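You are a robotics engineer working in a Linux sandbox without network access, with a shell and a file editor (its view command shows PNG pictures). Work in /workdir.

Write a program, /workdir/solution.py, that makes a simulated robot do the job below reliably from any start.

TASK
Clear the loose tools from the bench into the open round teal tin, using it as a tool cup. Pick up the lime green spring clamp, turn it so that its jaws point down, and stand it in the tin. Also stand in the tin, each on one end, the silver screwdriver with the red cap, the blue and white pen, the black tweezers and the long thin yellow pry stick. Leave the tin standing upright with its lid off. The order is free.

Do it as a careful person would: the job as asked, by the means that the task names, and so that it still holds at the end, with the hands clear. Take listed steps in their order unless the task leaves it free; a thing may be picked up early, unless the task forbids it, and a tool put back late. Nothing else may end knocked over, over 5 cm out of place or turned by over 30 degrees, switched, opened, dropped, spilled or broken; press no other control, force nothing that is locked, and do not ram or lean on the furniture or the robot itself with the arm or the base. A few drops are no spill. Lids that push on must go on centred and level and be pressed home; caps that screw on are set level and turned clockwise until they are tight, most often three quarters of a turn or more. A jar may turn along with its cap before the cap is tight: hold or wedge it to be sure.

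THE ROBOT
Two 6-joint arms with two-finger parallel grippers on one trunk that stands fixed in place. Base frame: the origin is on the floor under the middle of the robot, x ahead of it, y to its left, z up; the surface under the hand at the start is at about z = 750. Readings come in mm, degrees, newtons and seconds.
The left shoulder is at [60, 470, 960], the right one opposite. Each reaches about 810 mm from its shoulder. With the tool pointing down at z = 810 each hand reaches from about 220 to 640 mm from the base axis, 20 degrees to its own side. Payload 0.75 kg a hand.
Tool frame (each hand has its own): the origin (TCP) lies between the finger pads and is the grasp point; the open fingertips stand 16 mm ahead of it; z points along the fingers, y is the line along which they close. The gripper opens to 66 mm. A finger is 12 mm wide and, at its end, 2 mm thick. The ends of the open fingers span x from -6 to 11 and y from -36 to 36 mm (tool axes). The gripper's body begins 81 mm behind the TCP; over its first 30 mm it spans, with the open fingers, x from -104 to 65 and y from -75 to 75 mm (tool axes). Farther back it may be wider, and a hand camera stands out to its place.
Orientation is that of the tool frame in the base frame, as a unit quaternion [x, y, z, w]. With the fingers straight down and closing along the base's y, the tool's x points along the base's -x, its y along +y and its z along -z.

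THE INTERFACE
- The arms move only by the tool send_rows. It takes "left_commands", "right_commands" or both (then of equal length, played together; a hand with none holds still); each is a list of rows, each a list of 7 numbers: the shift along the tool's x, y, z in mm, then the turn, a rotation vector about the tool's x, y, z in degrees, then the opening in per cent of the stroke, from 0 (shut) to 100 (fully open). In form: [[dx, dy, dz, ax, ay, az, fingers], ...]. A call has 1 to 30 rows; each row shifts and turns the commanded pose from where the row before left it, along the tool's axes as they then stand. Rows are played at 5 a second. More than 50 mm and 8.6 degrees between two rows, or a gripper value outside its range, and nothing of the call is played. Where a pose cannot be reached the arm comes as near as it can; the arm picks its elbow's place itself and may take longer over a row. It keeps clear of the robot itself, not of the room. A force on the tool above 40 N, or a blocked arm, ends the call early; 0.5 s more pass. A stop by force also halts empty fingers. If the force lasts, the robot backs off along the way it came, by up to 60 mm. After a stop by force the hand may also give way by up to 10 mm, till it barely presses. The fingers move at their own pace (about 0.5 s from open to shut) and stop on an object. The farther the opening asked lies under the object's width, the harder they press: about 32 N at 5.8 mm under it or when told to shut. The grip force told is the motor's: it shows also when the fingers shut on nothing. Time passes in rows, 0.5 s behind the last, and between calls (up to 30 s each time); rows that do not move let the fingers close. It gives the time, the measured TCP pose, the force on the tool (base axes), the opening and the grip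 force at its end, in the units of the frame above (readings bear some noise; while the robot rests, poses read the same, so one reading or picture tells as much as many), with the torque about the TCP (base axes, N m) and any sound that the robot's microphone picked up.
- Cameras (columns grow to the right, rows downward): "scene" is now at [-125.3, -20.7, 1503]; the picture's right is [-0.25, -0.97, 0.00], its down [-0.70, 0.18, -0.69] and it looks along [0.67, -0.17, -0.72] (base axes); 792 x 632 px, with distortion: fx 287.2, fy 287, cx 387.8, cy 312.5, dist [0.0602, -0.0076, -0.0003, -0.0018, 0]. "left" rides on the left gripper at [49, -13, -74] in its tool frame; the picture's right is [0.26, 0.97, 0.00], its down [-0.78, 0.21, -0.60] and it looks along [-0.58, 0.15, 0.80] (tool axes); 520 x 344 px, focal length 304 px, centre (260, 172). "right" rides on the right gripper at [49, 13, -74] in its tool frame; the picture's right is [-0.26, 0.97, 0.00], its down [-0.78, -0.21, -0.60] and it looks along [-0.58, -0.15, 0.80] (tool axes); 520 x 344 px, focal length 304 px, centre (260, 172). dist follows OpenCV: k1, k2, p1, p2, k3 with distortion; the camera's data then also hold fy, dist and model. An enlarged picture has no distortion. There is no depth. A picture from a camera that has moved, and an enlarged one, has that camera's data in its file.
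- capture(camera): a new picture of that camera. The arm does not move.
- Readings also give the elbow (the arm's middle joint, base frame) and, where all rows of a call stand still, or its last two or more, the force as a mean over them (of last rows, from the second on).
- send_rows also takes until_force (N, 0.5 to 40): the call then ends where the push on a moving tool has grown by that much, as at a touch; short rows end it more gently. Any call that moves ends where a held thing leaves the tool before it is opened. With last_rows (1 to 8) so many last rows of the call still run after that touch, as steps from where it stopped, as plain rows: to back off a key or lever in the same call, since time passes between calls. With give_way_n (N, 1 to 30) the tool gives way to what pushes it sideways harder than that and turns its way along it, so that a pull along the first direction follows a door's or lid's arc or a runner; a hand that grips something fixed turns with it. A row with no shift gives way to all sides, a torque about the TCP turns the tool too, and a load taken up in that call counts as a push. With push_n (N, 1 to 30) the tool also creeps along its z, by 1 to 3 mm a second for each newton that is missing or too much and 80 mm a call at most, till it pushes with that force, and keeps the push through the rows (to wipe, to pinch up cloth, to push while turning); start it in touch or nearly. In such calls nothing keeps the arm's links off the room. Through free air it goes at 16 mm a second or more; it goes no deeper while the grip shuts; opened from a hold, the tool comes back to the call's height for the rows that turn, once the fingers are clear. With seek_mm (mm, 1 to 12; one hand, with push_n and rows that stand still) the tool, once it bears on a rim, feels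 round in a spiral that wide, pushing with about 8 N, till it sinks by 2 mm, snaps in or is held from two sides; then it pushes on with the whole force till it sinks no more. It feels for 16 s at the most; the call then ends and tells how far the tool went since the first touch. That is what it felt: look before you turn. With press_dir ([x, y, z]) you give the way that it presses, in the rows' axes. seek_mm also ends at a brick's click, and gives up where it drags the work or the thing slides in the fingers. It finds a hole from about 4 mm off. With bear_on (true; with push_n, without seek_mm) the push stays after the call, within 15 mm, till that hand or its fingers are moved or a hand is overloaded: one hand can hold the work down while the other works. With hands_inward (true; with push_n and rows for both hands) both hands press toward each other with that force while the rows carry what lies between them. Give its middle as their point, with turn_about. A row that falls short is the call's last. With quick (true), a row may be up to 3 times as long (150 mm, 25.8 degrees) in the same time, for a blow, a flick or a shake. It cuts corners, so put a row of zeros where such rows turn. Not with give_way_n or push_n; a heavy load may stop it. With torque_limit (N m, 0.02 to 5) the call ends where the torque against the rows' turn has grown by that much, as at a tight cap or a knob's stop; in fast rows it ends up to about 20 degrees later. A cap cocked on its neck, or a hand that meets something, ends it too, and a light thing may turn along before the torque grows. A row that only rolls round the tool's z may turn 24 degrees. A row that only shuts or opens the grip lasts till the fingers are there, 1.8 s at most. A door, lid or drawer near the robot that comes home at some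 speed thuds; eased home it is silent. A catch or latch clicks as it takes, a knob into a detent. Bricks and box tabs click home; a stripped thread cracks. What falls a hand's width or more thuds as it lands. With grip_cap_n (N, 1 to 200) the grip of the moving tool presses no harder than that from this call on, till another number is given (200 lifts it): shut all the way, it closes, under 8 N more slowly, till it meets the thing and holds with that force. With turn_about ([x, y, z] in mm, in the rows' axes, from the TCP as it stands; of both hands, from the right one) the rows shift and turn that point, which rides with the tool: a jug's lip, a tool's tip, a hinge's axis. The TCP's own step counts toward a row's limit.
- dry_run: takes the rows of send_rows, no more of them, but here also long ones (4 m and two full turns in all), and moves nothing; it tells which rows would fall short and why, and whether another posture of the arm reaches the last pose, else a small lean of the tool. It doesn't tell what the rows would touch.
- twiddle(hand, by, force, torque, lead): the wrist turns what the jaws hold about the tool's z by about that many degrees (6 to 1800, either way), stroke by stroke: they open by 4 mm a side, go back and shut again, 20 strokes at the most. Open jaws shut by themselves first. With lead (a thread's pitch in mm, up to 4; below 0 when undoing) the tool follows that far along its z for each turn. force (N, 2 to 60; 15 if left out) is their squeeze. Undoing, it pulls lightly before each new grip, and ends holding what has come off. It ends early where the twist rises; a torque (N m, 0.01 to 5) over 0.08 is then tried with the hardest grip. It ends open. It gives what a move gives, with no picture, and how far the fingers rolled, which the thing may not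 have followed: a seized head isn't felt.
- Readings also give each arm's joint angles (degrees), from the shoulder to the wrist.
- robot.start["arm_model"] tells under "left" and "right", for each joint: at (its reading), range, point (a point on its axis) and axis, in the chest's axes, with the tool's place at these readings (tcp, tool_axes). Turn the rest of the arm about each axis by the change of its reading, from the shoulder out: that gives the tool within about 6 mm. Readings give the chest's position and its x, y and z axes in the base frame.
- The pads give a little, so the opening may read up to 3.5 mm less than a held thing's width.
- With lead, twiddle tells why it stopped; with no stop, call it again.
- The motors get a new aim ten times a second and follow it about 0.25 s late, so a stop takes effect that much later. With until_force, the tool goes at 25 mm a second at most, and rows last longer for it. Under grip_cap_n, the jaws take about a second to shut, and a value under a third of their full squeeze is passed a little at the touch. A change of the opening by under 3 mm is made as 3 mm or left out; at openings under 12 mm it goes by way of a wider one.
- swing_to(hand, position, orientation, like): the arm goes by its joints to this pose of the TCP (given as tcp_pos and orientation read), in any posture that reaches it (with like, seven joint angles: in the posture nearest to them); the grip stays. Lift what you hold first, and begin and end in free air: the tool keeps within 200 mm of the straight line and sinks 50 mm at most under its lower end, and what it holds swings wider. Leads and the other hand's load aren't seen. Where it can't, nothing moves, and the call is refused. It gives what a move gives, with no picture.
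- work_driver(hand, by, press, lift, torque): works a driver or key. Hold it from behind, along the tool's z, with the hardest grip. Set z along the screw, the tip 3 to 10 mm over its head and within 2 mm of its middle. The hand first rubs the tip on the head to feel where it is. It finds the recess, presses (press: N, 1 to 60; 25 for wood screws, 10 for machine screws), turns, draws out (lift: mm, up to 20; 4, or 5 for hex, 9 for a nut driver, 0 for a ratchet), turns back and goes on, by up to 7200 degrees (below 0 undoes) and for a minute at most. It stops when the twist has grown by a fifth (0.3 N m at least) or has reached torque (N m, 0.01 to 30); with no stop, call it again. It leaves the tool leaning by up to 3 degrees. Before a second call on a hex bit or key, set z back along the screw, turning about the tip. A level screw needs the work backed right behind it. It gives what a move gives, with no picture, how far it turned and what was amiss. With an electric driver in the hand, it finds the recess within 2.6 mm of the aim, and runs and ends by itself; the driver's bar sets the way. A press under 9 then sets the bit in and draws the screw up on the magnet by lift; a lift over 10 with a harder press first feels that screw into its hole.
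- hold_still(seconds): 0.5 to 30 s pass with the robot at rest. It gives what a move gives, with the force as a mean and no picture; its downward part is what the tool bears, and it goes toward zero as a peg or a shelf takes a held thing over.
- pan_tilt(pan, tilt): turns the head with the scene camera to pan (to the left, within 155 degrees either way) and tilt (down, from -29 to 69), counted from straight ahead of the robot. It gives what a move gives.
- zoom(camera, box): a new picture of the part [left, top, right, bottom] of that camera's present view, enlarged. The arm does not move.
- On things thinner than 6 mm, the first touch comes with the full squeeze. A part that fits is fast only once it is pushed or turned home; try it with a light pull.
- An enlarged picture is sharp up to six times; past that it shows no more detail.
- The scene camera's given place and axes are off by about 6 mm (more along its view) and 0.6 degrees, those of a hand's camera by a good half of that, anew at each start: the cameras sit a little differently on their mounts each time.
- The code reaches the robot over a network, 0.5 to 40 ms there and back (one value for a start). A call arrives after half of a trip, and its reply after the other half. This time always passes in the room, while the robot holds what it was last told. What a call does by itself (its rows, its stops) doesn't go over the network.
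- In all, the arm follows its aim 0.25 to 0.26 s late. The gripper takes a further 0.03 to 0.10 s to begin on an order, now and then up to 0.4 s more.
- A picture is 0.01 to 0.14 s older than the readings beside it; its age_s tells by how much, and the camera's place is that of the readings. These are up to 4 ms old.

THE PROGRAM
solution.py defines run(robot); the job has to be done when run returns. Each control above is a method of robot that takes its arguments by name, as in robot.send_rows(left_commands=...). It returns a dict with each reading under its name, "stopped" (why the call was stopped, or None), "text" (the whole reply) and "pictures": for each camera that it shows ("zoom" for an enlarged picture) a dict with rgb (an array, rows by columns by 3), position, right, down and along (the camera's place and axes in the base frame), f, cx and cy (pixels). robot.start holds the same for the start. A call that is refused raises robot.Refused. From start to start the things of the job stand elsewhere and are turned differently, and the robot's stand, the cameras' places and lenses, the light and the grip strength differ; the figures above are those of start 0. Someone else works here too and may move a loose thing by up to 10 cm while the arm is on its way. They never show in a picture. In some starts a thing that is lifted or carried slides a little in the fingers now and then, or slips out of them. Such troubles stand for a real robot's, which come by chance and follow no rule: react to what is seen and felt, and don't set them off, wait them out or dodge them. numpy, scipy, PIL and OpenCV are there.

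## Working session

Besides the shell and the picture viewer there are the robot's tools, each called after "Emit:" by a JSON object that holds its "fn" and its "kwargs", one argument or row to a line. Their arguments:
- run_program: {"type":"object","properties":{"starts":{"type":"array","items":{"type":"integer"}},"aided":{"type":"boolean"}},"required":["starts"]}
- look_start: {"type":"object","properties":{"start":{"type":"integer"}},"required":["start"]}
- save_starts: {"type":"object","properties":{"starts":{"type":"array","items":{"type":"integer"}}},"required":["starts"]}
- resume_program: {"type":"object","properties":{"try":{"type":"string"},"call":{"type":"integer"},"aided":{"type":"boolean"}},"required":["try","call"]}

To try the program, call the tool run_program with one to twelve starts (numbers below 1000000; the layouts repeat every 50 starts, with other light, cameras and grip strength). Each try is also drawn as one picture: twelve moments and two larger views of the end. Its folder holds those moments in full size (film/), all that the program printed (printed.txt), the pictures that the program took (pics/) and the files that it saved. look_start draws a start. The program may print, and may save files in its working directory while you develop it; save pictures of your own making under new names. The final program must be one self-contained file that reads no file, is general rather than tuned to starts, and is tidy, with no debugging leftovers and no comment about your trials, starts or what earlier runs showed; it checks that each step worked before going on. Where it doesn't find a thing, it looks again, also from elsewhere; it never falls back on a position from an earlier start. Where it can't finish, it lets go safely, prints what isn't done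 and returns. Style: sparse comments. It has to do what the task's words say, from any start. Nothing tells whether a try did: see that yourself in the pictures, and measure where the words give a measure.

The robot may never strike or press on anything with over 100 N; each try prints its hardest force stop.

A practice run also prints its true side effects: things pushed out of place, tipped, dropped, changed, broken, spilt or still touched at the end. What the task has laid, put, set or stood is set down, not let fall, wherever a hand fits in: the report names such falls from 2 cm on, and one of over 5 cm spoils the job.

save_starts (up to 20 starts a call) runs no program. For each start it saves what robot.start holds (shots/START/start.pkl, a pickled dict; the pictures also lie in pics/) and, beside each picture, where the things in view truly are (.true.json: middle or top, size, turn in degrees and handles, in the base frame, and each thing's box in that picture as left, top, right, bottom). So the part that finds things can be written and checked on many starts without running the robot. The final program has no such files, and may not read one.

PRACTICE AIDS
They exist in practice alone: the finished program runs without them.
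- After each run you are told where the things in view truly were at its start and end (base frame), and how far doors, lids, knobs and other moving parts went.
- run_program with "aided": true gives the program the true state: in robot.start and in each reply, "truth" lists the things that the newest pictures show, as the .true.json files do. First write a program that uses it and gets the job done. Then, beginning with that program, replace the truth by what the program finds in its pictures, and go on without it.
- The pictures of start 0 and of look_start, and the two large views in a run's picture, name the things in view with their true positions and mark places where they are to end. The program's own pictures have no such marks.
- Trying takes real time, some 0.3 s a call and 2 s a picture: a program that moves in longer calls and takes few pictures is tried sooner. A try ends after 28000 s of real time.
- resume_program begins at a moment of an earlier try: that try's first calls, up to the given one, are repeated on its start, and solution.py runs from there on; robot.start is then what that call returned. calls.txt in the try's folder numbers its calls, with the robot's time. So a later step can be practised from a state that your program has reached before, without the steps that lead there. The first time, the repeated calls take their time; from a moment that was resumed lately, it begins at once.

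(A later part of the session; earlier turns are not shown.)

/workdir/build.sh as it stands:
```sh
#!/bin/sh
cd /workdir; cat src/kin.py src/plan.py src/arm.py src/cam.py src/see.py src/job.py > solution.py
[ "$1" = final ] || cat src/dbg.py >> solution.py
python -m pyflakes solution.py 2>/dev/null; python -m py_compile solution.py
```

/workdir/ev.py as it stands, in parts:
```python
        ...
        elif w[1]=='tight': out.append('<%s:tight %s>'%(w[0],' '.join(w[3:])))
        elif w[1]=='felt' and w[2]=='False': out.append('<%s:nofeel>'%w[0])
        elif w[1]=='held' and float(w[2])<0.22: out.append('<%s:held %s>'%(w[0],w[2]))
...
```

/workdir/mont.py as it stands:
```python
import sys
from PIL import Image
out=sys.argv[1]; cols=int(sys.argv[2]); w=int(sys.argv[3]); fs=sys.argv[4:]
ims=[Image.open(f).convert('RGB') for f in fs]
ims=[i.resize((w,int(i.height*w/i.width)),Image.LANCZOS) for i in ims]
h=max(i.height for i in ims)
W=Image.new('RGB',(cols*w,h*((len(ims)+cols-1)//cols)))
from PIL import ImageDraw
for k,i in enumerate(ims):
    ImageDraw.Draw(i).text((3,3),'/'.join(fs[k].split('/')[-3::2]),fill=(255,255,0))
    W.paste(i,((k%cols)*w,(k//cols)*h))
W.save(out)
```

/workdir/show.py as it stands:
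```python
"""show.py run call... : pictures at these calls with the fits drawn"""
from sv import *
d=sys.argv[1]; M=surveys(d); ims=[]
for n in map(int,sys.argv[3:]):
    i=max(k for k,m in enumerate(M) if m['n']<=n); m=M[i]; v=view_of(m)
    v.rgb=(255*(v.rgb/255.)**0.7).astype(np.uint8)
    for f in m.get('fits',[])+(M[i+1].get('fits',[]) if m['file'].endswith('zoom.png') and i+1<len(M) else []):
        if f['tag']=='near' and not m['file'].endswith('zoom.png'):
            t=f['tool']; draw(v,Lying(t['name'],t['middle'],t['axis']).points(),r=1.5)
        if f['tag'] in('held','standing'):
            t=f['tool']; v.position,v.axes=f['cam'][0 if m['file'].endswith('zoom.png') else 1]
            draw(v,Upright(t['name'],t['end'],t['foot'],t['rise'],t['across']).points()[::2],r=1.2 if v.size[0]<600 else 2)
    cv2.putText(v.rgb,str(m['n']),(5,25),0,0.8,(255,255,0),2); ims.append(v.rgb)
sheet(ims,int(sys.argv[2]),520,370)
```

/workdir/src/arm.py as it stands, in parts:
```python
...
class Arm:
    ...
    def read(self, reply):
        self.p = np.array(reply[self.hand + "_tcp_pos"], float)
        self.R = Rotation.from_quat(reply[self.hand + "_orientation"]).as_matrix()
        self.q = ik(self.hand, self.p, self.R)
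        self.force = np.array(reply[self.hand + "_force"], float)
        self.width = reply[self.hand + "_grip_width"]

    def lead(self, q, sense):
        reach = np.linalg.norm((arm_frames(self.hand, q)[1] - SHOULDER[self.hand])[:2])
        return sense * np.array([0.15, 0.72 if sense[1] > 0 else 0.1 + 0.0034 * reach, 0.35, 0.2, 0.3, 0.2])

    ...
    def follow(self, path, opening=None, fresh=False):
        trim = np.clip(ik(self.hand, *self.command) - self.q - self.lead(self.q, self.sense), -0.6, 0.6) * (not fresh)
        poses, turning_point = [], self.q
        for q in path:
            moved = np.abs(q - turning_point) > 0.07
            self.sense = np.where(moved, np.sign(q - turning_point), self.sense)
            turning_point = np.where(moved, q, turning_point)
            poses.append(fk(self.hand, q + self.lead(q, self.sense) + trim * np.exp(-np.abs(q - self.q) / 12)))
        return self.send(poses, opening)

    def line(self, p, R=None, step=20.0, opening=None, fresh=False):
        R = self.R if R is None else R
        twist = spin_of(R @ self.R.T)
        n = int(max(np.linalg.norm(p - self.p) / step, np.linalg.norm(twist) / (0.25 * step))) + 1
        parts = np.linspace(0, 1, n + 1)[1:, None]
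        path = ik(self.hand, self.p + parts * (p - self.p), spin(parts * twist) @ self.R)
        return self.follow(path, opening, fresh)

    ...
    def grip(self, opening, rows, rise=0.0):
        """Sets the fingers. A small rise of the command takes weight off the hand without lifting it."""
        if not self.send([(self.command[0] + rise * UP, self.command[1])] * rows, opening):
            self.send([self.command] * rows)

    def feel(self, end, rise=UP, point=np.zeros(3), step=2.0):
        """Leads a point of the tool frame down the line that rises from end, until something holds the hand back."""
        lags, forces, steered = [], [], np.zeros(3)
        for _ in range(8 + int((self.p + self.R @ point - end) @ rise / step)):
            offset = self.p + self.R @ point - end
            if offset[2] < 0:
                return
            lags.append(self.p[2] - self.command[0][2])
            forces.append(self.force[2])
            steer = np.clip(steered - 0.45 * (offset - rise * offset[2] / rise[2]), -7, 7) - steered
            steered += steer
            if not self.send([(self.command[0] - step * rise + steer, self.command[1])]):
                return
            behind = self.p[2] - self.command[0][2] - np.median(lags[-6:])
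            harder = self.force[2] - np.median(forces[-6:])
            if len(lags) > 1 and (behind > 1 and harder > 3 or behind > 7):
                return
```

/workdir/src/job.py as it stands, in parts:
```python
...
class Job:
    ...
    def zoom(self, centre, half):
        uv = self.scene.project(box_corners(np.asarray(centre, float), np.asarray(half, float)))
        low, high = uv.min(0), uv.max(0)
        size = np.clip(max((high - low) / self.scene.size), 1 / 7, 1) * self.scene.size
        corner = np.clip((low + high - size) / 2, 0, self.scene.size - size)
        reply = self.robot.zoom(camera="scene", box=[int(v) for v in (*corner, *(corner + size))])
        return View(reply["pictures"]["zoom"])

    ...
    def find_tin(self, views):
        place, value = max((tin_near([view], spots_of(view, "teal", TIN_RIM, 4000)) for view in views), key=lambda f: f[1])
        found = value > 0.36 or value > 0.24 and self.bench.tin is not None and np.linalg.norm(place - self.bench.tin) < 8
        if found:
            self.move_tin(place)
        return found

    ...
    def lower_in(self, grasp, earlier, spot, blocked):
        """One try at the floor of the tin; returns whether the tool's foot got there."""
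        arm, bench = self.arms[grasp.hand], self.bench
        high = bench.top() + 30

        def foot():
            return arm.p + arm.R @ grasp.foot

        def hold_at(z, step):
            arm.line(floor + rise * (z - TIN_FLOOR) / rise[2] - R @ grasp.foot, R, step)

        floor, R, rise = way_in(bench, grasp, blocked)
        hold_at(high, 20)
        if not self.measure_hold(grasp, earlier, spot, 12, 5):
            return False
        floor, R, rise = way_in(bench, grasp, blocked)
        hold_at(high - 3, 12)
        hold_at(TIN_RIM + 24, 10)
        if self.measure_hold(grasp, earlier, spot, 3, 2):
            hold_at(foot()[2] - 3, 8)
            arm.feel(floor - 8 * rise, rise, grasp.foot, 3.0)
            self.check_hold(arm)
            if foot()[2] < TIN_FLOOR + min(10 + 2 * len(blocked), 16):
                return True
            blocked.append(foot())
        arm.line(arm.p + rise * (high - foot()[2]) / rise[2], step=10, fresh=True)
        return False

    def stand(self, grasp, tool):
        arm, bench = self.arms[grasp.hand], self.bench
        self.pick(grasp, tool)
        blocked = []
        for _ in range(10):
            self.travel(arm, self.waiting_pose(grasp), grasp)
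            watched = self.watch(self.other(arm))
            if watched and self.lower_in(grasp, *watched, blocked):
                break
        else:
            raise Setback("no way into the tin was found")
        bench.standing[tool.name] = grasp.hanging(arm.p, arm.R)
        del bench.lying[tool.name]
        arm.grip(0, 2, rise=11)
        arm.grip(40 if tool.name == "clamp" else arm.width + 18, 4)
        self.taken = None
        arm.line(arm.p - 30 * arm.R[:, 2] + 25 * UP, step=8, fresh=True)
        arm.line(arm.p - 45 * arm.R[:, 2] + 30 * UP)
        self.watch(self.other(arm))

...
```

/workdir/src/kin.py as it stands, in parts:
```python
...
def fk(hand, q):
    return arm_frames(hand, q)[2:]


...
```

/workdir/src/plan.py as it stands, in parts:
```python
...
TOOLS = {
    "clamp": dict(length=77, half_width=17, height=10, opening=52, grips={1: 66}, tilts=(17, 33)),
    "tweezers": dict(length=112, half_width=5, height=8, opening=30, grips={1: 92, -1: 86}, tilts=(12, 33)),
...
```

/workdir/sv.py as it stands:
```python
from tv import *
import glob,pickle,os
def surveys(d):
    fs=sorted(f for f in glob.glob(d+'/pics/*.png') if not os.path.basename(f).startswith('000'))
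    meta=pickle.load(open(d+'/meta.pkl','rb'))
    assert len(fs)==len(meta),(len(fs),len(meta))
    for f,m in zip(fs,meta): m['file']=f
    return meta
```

View /workdir/v/a.png

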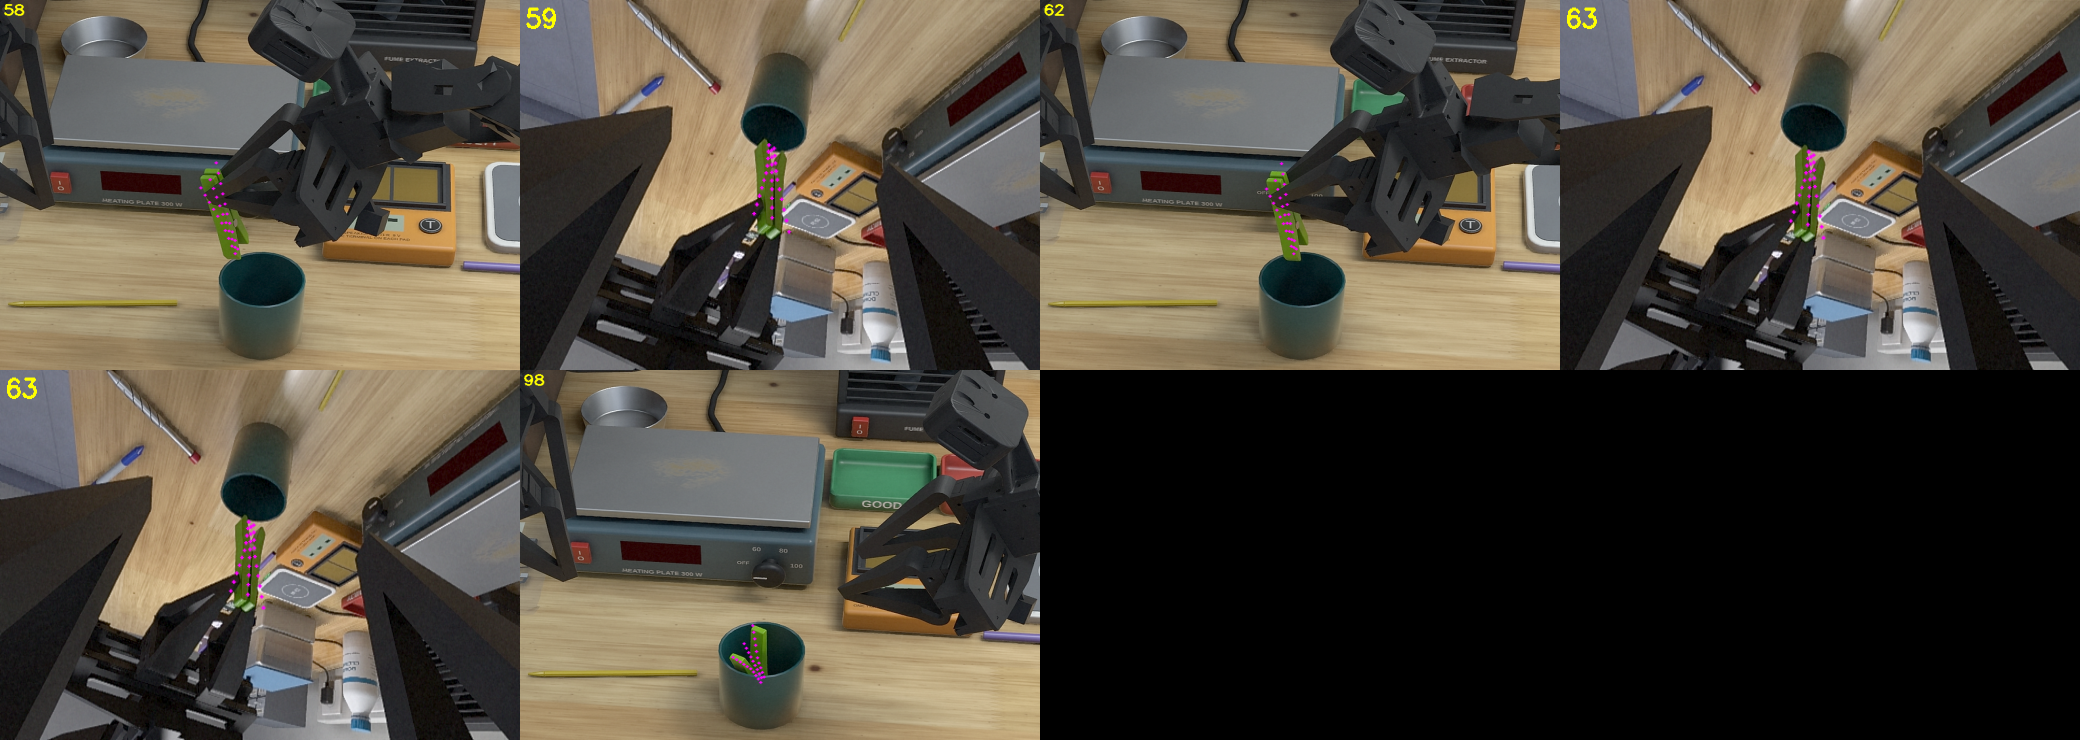

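```bash
cd /workdir && cat > solution.py <<'E'
def run(robot):
    r = robot.zoom(camera='scene', box=[340, 255, 440, 335])
    print([(t['name'], t.get('top', t.get('centre')), t.get('yaw'), t.get('tilt')) for t in r['truth'] if t['name'] in ('teal tin', 'lime spring clamp')])
    robot.capture(camera='left')
    open('needs_other_file.txt')
E
sed -n '56,64p;94,100p' runs/018_start52/calls.txt; python - <<'E'
import json,glob
f=sorted(glob.glob('/workdir/runs/018_start52/pics/*zoom.json')); print(f[:8]); print(open(f[5]).read()[:600])
E
```

```text
56 78.2 s capture
57 80.1 s send_rows
58 80.1 s zoom
59 80.2 s capture
60 81.8 s send_rows
61 82.5 s send_rows
62 82.5 s zoom
63 82.6 s capture
64 83.8 s send_rows
94 106.0 s send_rows
95 108.3 s send_rows
96 110.3 s send_rows
97 111.6 s send_rows
98 111.6 s zoom
99 112.5 s send_rows
100 112.5 s capture
['/workdir/runs/018_start52/pics/006_zoom.json', '/workdir/runs/018_start52/pics/007_zoom.json', '/workdir/runs/018_start52/pics/044_zoom.json', '/workdir/runs/018_start52/pics/045_zoom.json', '/workdir/runs/018_start52/pics/065_zoom.json', '/workdir/runs/018_start52/pics/070_zoom.json', '/workdir/runs/018_start52/pics/074_zoom.json', '/workdir/runs/018_start52/pics/116_zoom.json']
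{"position": [-126.6, 7.1, 1497.6], "right": [0.0879, -0.9961, 0.0], "down": [-0.7637, -0.0674, -0.642], "along": [0.6395, 0.0564, -0.7667], "f": 2096.3, "cx": 374.1, "cy": 627.4, "age_s": 0.083}
```

Emit:
{"fn": "resume_program", "kwargs": {
  "try": "018_start52",
  "call": 93,
  "aided": true
}}

```text
start 52: the program crashed; ended at 105 s after 2 calls; force stops 0; side effects: clamp is still touched; clamp arm is still touched; picture: runs/019_start52/film.png
truly, at the start (base frame, mm): lime spring clamp middle [543.0, -166.0, 755.0], turned 56.0 degrees; teal tin top [533.0, 45.0, 754.0], turned -128.0 degrees; red capped screwdriver middle [416.0, 32.0, 755.0], turned -27.0 degrees; blue pen middle [391.0, -76.0, 755.0], turned 63.0 degrees; black tweezers middle [406.0, 161.0, 754.0], turned 56.0 degrees; yellow pry stick middle [551.0, 170.0, 752.0], turned -84.0 degrees; black tweezers leg middle [410.0, 159.0, 754.0], turned to -0.0 degrees (shut 0.0, open 4.0); red capped screwdriver swivel middle [474.0, 3.0, 755.0], turned to -0.0 degrees (shut 0.0, open 360.0); teal tin lid middle [550.0, 280.0, 755.0], turned -90.0 degrees; teal tin middle [533.0, 45.0, 781.0], turned -128.0 degrees; clamp arm middle [556.0, -175.0, 755.0], turned to -0.0 degrees (shut 0.0, open 28.0); heating plate switch middle [663.0, 210.0, 782.0], turned to -9.0 degrees (shut -9.0, open 9.0); glue brush middle [620.0, -162.0, 754.0], turned -90.0 degrees; shielded earpiece speaker middle [647.0, 280.0, 754.0], turned -88.0 degrees; heat dial middle [653.0, 64.0, 779.0], turned to 0.0 degrees (shut 0.0, open 180.0); test button middle [645.0, -75.0, 773.0], slid to -0.0 (shut 0.0, open 2.0)
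truly, at the end (base frame, mm): lime spring clamp middle [529.0, 58.0, 793.0], turned 29.0 degrees; teal tin top [533.0, 45.0, 754.0], turned -128.0 degrees; red capped screwdriver middle [416.0, 32.0, 755.0], turned -27.0 degrees; blue pen middle [391.0, -76.0, 755.0], turned 63.0 degrees; black tweezers middle [406.0, 161.0, 754.0], turned 56.0 degrees; yellow pry stick middle [551.0, 170.0, 752.0], turned -84.0 degrees; clamp arm middle [541.0, 56.0, 793.0], turned to 28.0 degrees (shut 0.0, open 28.0); teal tin middle [533.0, 45.0, 781.0], turned -128.0 degrees; red capped screwdriver swivel middle [474.0, 3.0, 755.0], turned to -0.0 degrees (shut 0.0, open 360.0); heat dial middle [653.0, 64.0, 779.0], turned to 0.0 degrees (shut 0.0, open 180.0); test button middle [645.0, -75.0, 773.0], slid to -0.0 (shut 0.0, open 2.0); black tweezers leg middle [410.0, 159.0, 754.0], turned to -0.0 degrees (shut 0.0, open 4.0); speaker tester middle [675.0, -45.0, 763.0], turned -90.0 degrees; heating plate switch middle [663.0, 210.0, 782.0], turned to -9.0 degrees (shut -9.0, open 9.0); heating plate middle [735.0, 130.0, 784.0], turned -90.0 degrees; teal tin lid middle [550.0, 280.0, 755.0], turned -90.0 degrees
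truly, parts that move: black tweezers leg turns from 0 (shut) to 4 (open) degrees: -0 at the start, -0 to -0 on the way, -0 at the end; red capped screwdriver swivel turns from 0 (shut) to 360 (open) degrees: -0 at the start, -0 to -0 on the way, -0 at the end; clamp arm turns from 0 (shut) to 28 (open) degrees: -0 at the start, -0 to 28 on the way, 28 at the end; heating plate switch turns from -9 (shut) to 9 (open) degrees: -9 at the start, -9 to -9 on the way, -9 at the end; heat dial turns from 0 (shut) to 180 (open) degrees: 0 at the start, 0 to 0 on the way, 0 at the end; test button slides from 0 (shut) to 2 (open) mm: -0 at the start, -0 to -0 on the way, -0 at the end; cleaner start button slides from 0 (shut) to 2 (open) mm: -0 at the start, -0 to -0 on the way, -0 at the end
[('lime spring clamp', [529.0, 58.0, 793.0], 29.0, 78), ('teal tin', [533.0, 45.0, 754.0], -128.0, None), ('teal tin', [533.0, 45.0, 781.0], -128.0, 0)]
Traceback (most recent call last):
  File "solution.py", line 5, in run
    open('needs_other_file.txt')
    ~~~~^^^^^^^^^^^^^^^^^^^^^^^^
FileNotFoundError: [Errno 2] No such file or directory: 'needs_other_file.txt'
```

Emit:
{"fn": "resume_program", "kwargs": {
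  "try": "018_start52",
  "call": 95,
  "aided": true
}}

```text
start 52: the program crashed; ended at 108 s after 2 calls; force stops 0; side effects: clamp is still touched; teal tin is still touched; picture: runs/020_start52/film.png
truly, at the start (base frame, mm): lime spring clamp middle [543.0, -166.0, 755.0], turned 56.0 degrees; teal tin top [533.0, 45.0, 754.0], turned -128.0 degrees; red capped screwdriver middle [416.0, 32.0, 755.0], turned -27.0 degrees; blue pen middle [391.0, -76.0, 755.0], turned 63.0 degrees; black tweezers middle [406.0, 161.0, 754.0], turned 56.0 degrees; yellow pry stick middle [551.0, 170.0, 752.0], turned -84.0 degrees; black tweezers leg middle [410.0, 159.0, 754.0], turned to -0.0 degrees (shut 0.0, open 4.0); red capped screwdriver swivel middle [474.0, 3.0, 755.0], turned to -0.0 degrees (shut 0.0, open 360.0); teal tin lid middle [550.0, 280.0, 755.0], turned -90.0 degrees; teal tin middle [533.0, 45.0, 781.0], turned -128.0 degrees; clamp arm middle [556.0, -175.0, 755.0], turned to -0.0 degrees (shut 0.0, open 28.0); heating plate switch middle [663.0, 210.0, 782.0], turned to -9.0 degrees (shut -9.0, open 9.0); glue brush middle [620.0, -162.0, 754.0], turned -90.0 degrees; shielded earpiece speaker middle [647.0, 280.0, 754.0], turned -88.0 degrees; heat dial middle [653.0, 64.0, 779.0], turned to 0.0 degrees (shut 0.0, open 180.0); test button middle [645.0, -75.0, 773.0], slid to -0.0 (shut 0.0, open 2.0)
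truly, at the end (base frame, mm): lime spring clamp middle [526.0, 66.0, 791.0], turned 153.0 degrees; teal tin top [532.0, 59.0, 754.0], turned -157.0 degrees; red capped screwdriver middle [416.0, 32.0, 755.0], turned -27.0 degrees; blue pen middle [391.0, -76.0, 755.0], turned 63.0 degrees; black tweezers middle [406.0, 161.0, 754.0], turned 56.0 degrees; yellow pry stick middle [551.0, 170.0, 752.0], turned -84.0 degrees; clamp arm middle [541.0, 59.0, 793.0], turned to -0.0 degrees (shut 0.0, open 28.0); teal tin middle [532.0, 59.0, 781.0], turned -157.0 degrees; red capped screwdriver swivel middle [474.0, 3.0, 755.0], turned to -0.0 degrees (shut 0.0, open 360.0); heat dial middle [653.0, 64.0, 779.0], turned to 0.0 degrees (shut 0.0, open 180.0); test button middle [645.0, -75.0, 773.0], slid to -0.0 (shut 0.0, open 2.0); black tweezers leg middle [410.0, 159.0, 754.0], turned to -0.0 degrees (shut 0.0, open 4.0); speaker tester middle [675.0, -45.0, 763.0], turned -90.0 degrees; heating plate switch middle [663.0, 210.0, 782.0], turned to -9.0 degrees (shut -9.0, open 9.0); heating plate middle [735.0, 130.0, 784.0], turned -90.0 degrees; teal tin lid middle [550.0, 280.0, 755.0], turned -90.0 degrees
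truly, parts that move: black tweezers leg turns from 0 (shut) to 4 (open) degrees: -0 at the start, -0 to -0 on the way, -0 at the end; red capped screwdriver swivel turns from 0 (shut) to 360 (open) degrees: -0 at the start, -0 to -0 on the way, -0 at the end; clamp arm turns from 0 (shut) to 28 (open) degrees: -0 at the start, -0 to 28 on the way, -0 at the end; heating plate switch turns from -9 (shut) to 9 (open) degrees: -9 at the start, -9 to -9 on the way, -9 at the end; heat dial turns from 0 (shut) to 180 (open) degrees: 0 at the start, 0 to 0 on the way, 0 at the end; test button slides from 0 (shut) to 2 (open) mm: -0 at the start, -0 to -0 on the way, -0 at the end
[('lime spring clamp', [526.0, 66.0, 791.0], 153.0, 90), ('teal tin', [532.0, 59.0, 754.0], -157.0, None), ('teal tin', [532.0, 59.0, 781.0], -157.0, 0)]
Traceback (most recent call last):
  File "solution.py", line 5, in run
    open('needs_other_file.txt')
    ~~~~^^^^^^^^^^^^^^^^^^^^^^^^
FileNotFoundError: [Errno 2] No such file or directory: 'needs_other_file.txt'
```

```bash
cd /workdir && ls runs/019_start52/pics runs/020_start52/pics; python mont.py v/a.png 2 760 $(ls runs/019_start52/pics/*zoom.png | tail -1) $(ls runs/019_start52/pics/*left.png | tail -1) $(ls runs/020_start52/pics/*zoom.png | tail -1) $(ls runs/020_start52/pics/*left.png | tail -1)
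```

```text
runs/019_start52/pics:
111_zoom.json
111_zoom.png
112_left.json
112_left.png

runs/020_start52/pics:
114_zoom.json
114_zoom.png
115_left.json
115_left.png
```

View /workdir/v/a.png

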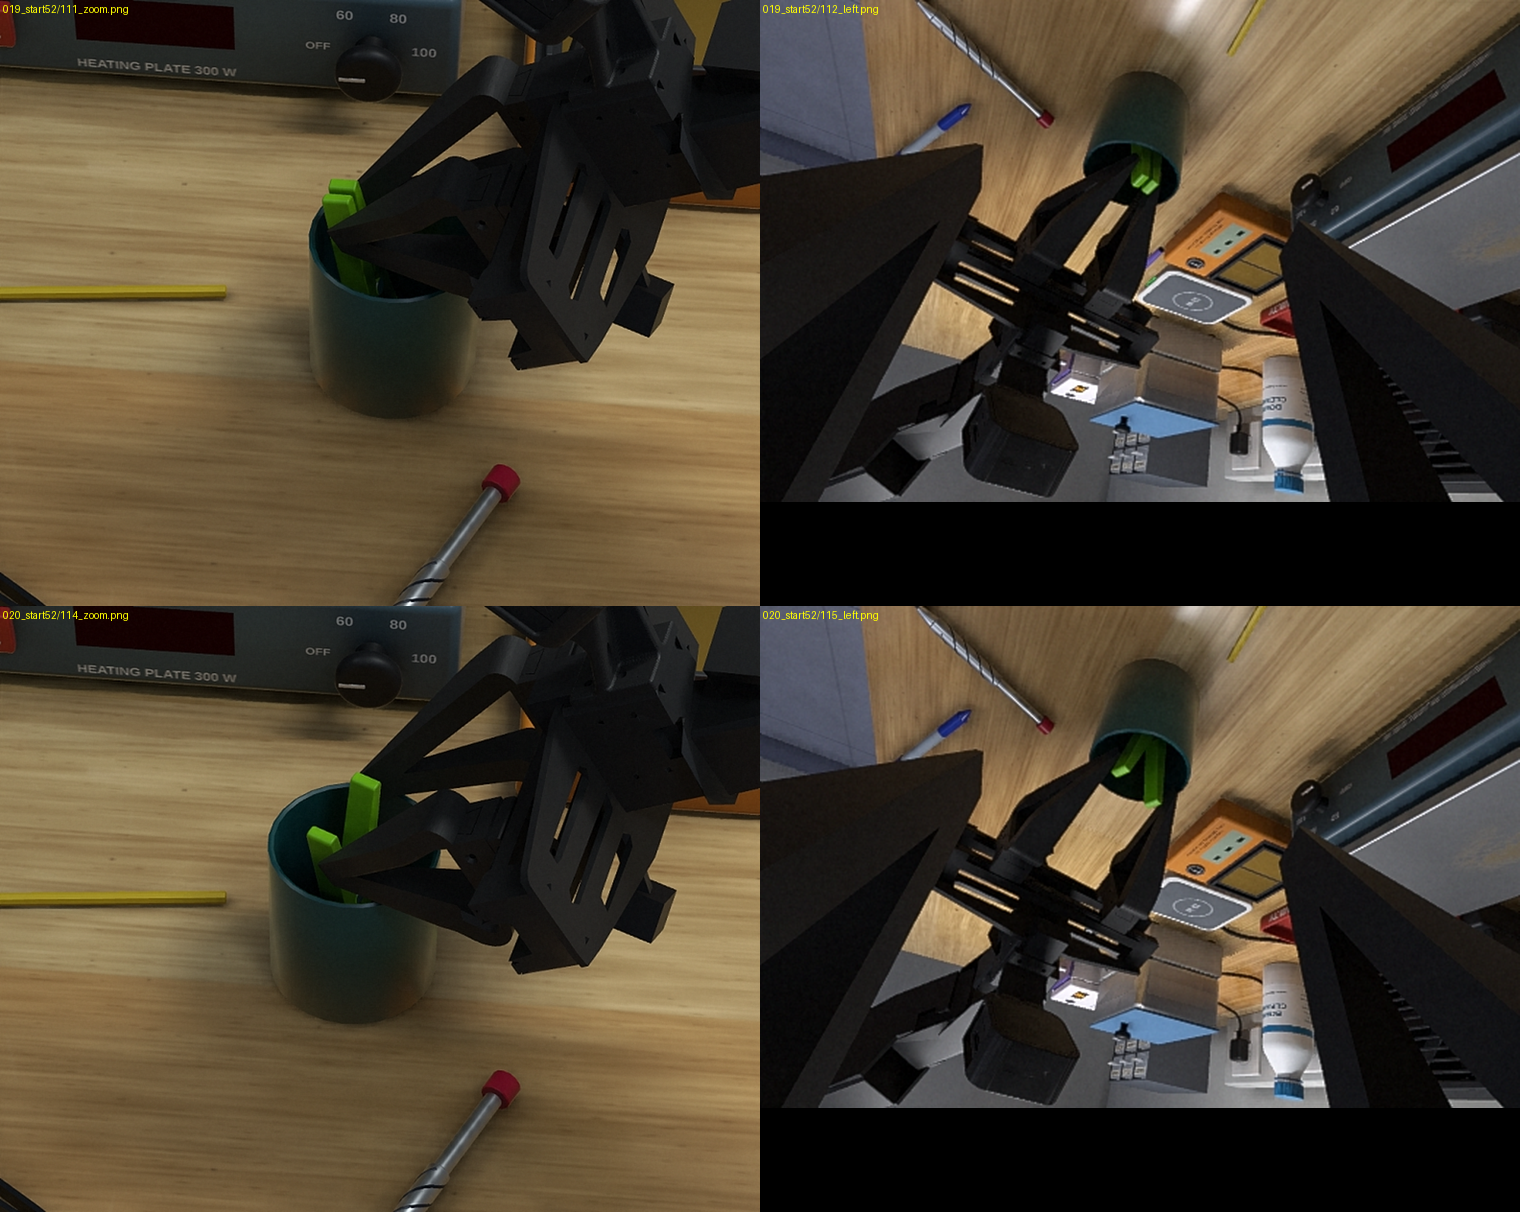

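```bash
cd /workdir && awk '$1>=424' runs/018_start16/log.txt | cut -c1-120; awk '$1>=432 && $1<=467' runs/018_start16/trace.txt | cut -c1-130 | awk 'NR%2==1 || NR>26';  awk '$1>=385' runs/018_start53/log.txt | cut -c1-120; python show.py runs/018_start16 4 426 428 433 434 467 469; cp v/a.png v/b.png; python show.py runs/018_start53 4 $(awk '$2=="held" && $1>385 {print $1-1, $1}' runs/018_start53/log.txt | tail -1) 441 442; python mont.py v/c.png 1 2000 v/b.png v/a.png
```

```text
424   NOT IN [-17.7 -6.9 80.4]
427   align 0.69 tin 0.60 [580.9 31.6] [4.3 0.6 0.0] [-0.5 2.2 8.9]
427     in clamp 0.91 [-2.2 -4.4 3.9] lean 13@-59
427     in tweezers 0.45 [-23.6 -0.8 8.2] lean 41@-3
427     in stick 0.14 [-23.6 8.2 1.4] lean 35@-5
427     in screwdriver 0.45 [-16.0 15.0 2.8] lean 31@-8
427   way [-5.0 17.5] lean 10@-90 az 53
430   held 0.33 [0.8 -0.5 0.6] 0.3 deg tin 0.64
430   way [-2.5 20.0] lean 10@-90 az 53
434   held 0.51 [2.1 -0.9 0.2] 0.8 deg tin 0.66
462   felt True [1.2 15.8 -78.0] astray [2.2 2.4] force [-12.9 -13.3 11.3]
462   DOWN [-0.3 22.2 1.3]
469   align 0.63 tin 0.64 [588.6 37.1] [3.6 0.6 -0.0] [-2.1 4.4 7.0]
469     in clamp 0.84 [-6.3 2.3 4.6] lean 20@-77
469     in tweezers 0.40 [-21.9 4.8 11.9] lean 40@-20
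469     in stick -0.01 [-22.4 11.0 -2.3] lean 36@-18
469     in screwdriver 0.34 [-10.6 15.5 0.0] lean 30@-22
469     in pen 0.38 [-8.3 17.0 1.1] lean 10@-88
471 RESYNC right [0.9 -1.2 0.8] [-1.6 -0.0 -0.6]
475 SURVEY t=534 tin 0.62, tin 0.51, lid 0.38, lid 0.96, sti -0.00, sti -1.00 tin [588.8 36.7 750.0]
475 END t=534
432 r line<hold_at   p [562.7 13.1 948.0] cmd-p [0.5 1.9 -2.1] F [-13.8 -13.5 6.3] w 9.4/0 g 28 q [  40   44   80  155   31 -154]
436 r feel<lower_in  p [561.6 14.8 943.0] cmd-p [-2.2 0.2 -8.5] F [2.9 0.6 5.2] w 9.4/0 g 28 q [  40   45   80  156   32 -154]
438 r feel<lower_in  p [560.3 15.6 935.5] cmd-p [-1.0 -0.2 -6.9] F [-2.5 -4.5 6.0] w 9.4/0 g 28 q [  41   46   80  156   32 -155]
440 r feel<lower_in  p [560.7 15.7 925.2] cmd-p [-0.1 1.7 -2.5] F [-14.1 -13.3 6.7] w 9.4/0 g 28 q [  41   47   79  157   33 -156]
442 r feel<lower_in  p [561.8 19.0 919.9] cmd-p [-0.1 0.8 -3.1] F [-14.6 -12.2 6.5] w 9.4/0 g 28 q [  41   48   78  157   33 -156]
444 r feel<lower_in  p [562.3 20.2 913.5] cmd-p [-0.0 1.0 -2.6] F [-13.8 -13.4 6.4] w 9.4/0 g 28 q [  41   49   78  157   33 -156]
446 r feel<lower_in  p [562.4 21.2 907.7] cmd-p [-0.0 1.3 -2.8] F [-11.9 -12.5 7.1] w 9.4/0 g 28 q [  41   50   77  158   33 -156]
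448 r feel<lower_in  p [562.5 22.9 903.8] cmd-p [-0.2 0.5 -4.8] F [-10.3 -10.4 7.4] w 9.4/0 g 28 q [  41   50   77  158   34 -156]
450 r feel<lower_in  p [561.5 23.7 897.8] cmd-p [1.0 -0.7 -4.7] F [-10.9 -11.2 7.2] w 9.4/0 g 28 q [  41   51   77  158   34 -157]
452 r feel<lower_in  p [561.3 23.8 890.7] cmd-p [2.3 -0.5 -3.5] F [-14.8 -12.8 8.3] w 9.4/0 g 28 q [  41   52   77  159   35 -157]
454 r feel<lower_in  p [563.0 25.3 883.9] cmd-p [1.7 -0.6 -2.6] F [-15.0 -14.1 8.6] w 9.4/0 g 28 q [  41   53   76  159   35 -157]
456 r feel<lower_in  p [563.3 25.4 878.3] cmd-p [0.9 0.5 -2.9] F [-13.0 -13.7 8.5] w 9.4/0 g 28 q [  41   54   75  159   35 -158]
458 r feel<lower_in  p [562.9 27.5 872.7] cmd-p [0.5 0.8 -3.2] F [-14.0 -14.6 8.3] w 9.4/0 g 28 q [  41   55   75  160   35 -159]
460 r feel<lower_in  p [563.7 28.5 868.1] cmd-p [-0.6 1.2 -4.5] F [-14.3 -13.7 8.5] w 9.4/0 g 28 q [  41   56   74  160   36 -159]
461 r feel<lower_in  p [563.9 29.4 868.0] cmd-p [-1.4 0.7 -7.4] F [-13.5 -14.0 9.8] w 9.4/0 g 28 q [  42   56   74  160   36 -159]
462 r feel<lower_in  p [563.9 29.6 867.8] cmd-p [-2.2 0.3 -10.1] F [-12.9 -13.3 11.3] w 9.4/0 g 28 q [  42   56   74  161   36 -15
463 r grip<stand     p [563.9 29.7 867.8] cmd-p [-2.2 0.2 0.9] F [11.9 10.5 -4.9] w 9.4/0 g 28 q [  42   56   74  161   36 -159]
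464 r grip<stand     p [563.8 29.7 867.8] cmd-p [-2.1 0.2 0.9] F [2.8 1.5 -0.3] w 27.4/27 g 0 q [  42   56   74  161   36 -159]
465 r line<stand     p [544.8 7.1 893.7] cmd-p [2.7 -2.4 20.9] F [16.1 14.7 -9.0] w 27.4/27 g 0 q [  41   48   84  161   39 -160]
466 r line<stand     p [519.0 -28.9 926.6] cmd-p [-0.0 -2.2 17.6] F [13.2 12.3 -7.5] w 27.4/27 g 0 q [  40   38   98  160   42 -16
385   lifted 7.60 grip z -5.05
390   align 0.53 tin 0.47 [577.2 129.2] [-0.4 -0.1 2.9] [4.1 6.7 4.2]
390     in clamp 0.91 [4.6 -5.5 4.4] lean 9@-63
390     in tweezers 0.20 [-15.3 1.7 2.5] lean 18@-9
390     in stick 0.30 [-25.0 0.7 2.1] lean 35@27
390     in screwdriver 0.28 [-0.1 -24.0 6.0] lean 36@114
390   way [-2.5 10.0] lean 15@0 az -70
393   held 0.43 [-10.6 11.7 -4.3] 1.3 deg tin 0.47
393   way [-2.5 10.0] lean 15@0 az -61
397   held 0.37 [1.4 0.6 1.2] 0.6 deg tin 0.47
436   felt True [-27.3 3.4 -80.4] astray [-0.1 0.5] force [5.8 -0.2 5.1]
436   DOWN [-2.6 10.5 0.2]
442 SETBACK the tin is not in sight
449 SURVEY t=498 tin 0.24, tin 0.29, tin 0.21, tin 0.40, lid 0.38, lid 0.97 tin [585.4 133.1 750.0]
449 END t=498
```

View /workdir/v/c.png

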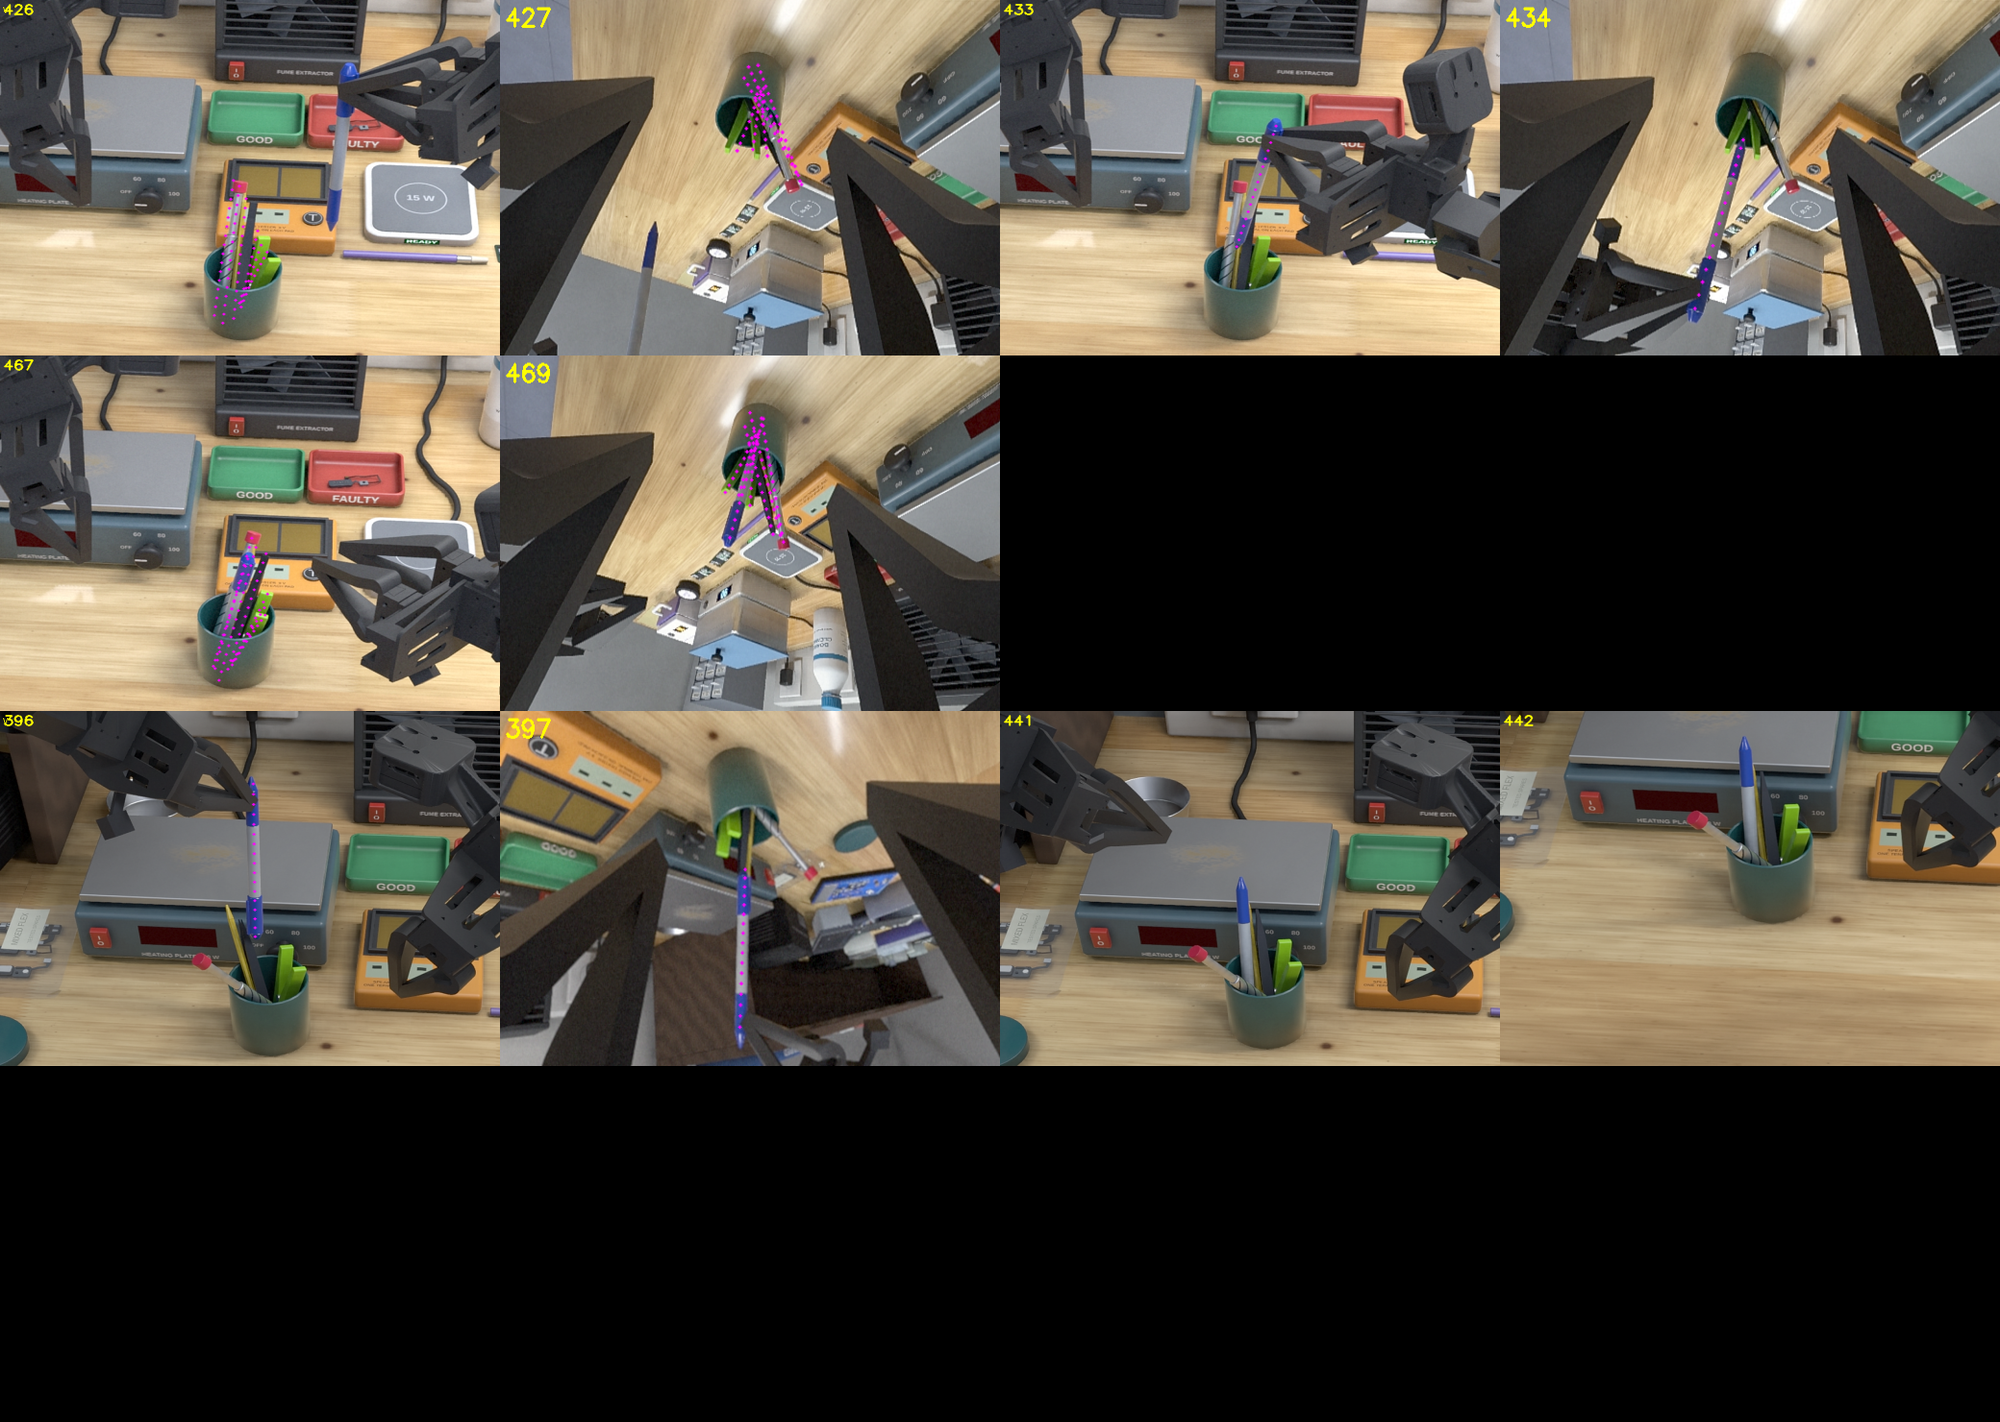

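```bash
cd /workdir && awk '$1>=400 && $1<=410' runs/018_start16/trace.txt | cut -c1-140; awk '$1>=395 && $1<=410' runs/018_start16/log.txt | cut -c1-200; python - <<'E'
def sub(f,a,b):
    s=open(f).read(); assert s.count(a)==1,(f,a,s.count(a)); open(f,'w').write(s.replace(a,b))
sub('src/arm.py','''        poses, turning_point = [], self.q
''','''        poses, turning_point, before = [], self.q, self.sense
''')
sub('src/arm.py','''            poses.append(fk(self.hand, q + self.lead(q, self.sense) + trim * np.exp(-np.abs(q - self.q) / 12)))
''','''            kept = trim * (self.sense == before) * np.exp(-np.abs(q - self.q) / 12)
            poses.append(fk(self.hand, q + self.lead(q, self.sense) + kept))
''')
sub('src/arm.py','''        lags, forces, steered = [], [], np.zeros(3)
''','''        self.line(self.p - step * rise)
        lags, forces, steered = [], [], np.zeros(3)
''')
sub('src/plan.py','grips={1: 66}','grips={1: 70}')
sub('src/job.py','''            arm.feel(floor - 8 * rise, rise, grasp.foot, 3.0)
''','''            # The clamp is so short that the fingers would reach the rim if it were pressed to the floor.
            arm.feel(floor + (9 if grasp.name == "clamp" else -8) * rise, rise, grasp.foot, 3.0)
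''')
sub('src/job.py','value > 0.24 and self.bench.tin is not None and np.linalg.norm(place - self.bench.tin) < 8','value > 0.2 and self.bench.tin is not None and np.linalg.norm(place - self.bench.tin) < 15')
sub('src/job.py','arm.grip(0, 2, rise=11)','arm.grip(0, 2, rise=10)')
sub('ev.py',"w[1]=='felt' and w[2]=='False'","w[1]=='felt' and w[2]=='False' and not (cur[:3]=='cla' and float(l.split(']')[0].split()[-1])<-50)")
E
./build.sh
```

```text
400 r line<hold_at   p [563.1 70.7 960.7] cmd-p [1.6 -3.8 25.1] F [26.8 20.4 -5.6] w 9.4/0 g 28 q [ 41  52  47  54  28 -68]
403 r line<hold_at   p [562.2 67.6 957.3] cmd-p [0.5 -3.1 25.4] F [23.6 17.5 -5.6] w 9.4/0 g 28 q [ 41  52  49  56  28 -69]
404 r feel<lower_in  p [561.3 66.8 954.6] cmd-p [0.9 -3.2 25.2] F [24.4 20.6 -5.3] w 9.4/0 g 28 q [ 41  52  50  56  28 -70]
405 r feel<lower_in  p [560.3 65.9 951.6] cmd-p [2.0 -3.0 25.3] F [24.2 19.2 -5.6] w 9.4/0 g 28 q [ 41  52  51  58  27 -72]
406 r feel<lower_in  p [560.9 65.8 952.3] cmd-p [1.9 -3.6 21.7] F [17.9 15.2 -4.1] w 9.4/0 g 28 q [ 41  52  50  58  27 -72]
407 r feel<lower_in  p [561.5 65.6 953.4] cmd-p [1.4 -4.1 17.7] F [19.4 14.5 -3.6] w 9.4/0 g 29 q [ 41  51  51  58  27 -73]
408 r line<lower_in  p [561.5 83.7 1016.2] cmd-p [-1.2 1.5 -3.9] F [-26.6 -22.4 -3.9] w 9.4/0 g 28 q [ 42  54  33  38  37 -49]
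409 r travel<stand   p [564.7 -39.6 1022.7] cmd-p [-1.7 -4.3 17.6] F [19.8 12.1 -3.4] w 9.4/0 g 28 q [ 32  32  78  90  29 -91]
395   align 0.68 tin 0.60 [580.9 31.6] [4.0 -2.7 -3.5] [-1.7 7.0 6.6]
395     in clamp 0.93 [-0.4 -2.9 6.6] lean 12@-79
395     in tweezers 0.46 [-21.1 -0.3 9.6] lean 37@-4
395     in stick 0.15 [-23.5 8.5 -1.0] lean 32@-6
395     in screwdriver 0.43 [-11.6 14.9 2.9] lean 26@-9
395   way [-17.5 -10.0] lean 15@90 az 66
398   held 0.35 [-11.8 -4.2 -5.7] 4.2 deg tin 0.65
398   way [-17.5 -10.0] lean 15@90 az 66
402   held 0.37 [2.8 0.7 0.4] 1.0 deg tin 0.62
407   felt True [-0.7 -2.0 -3.9] astray [1.1 -0.3] force [19.4 14.5 -3.6]
408   NOT IN [-16.4 11.2 80.0]
408   tight route right -8.28 -8.28 51.99
```

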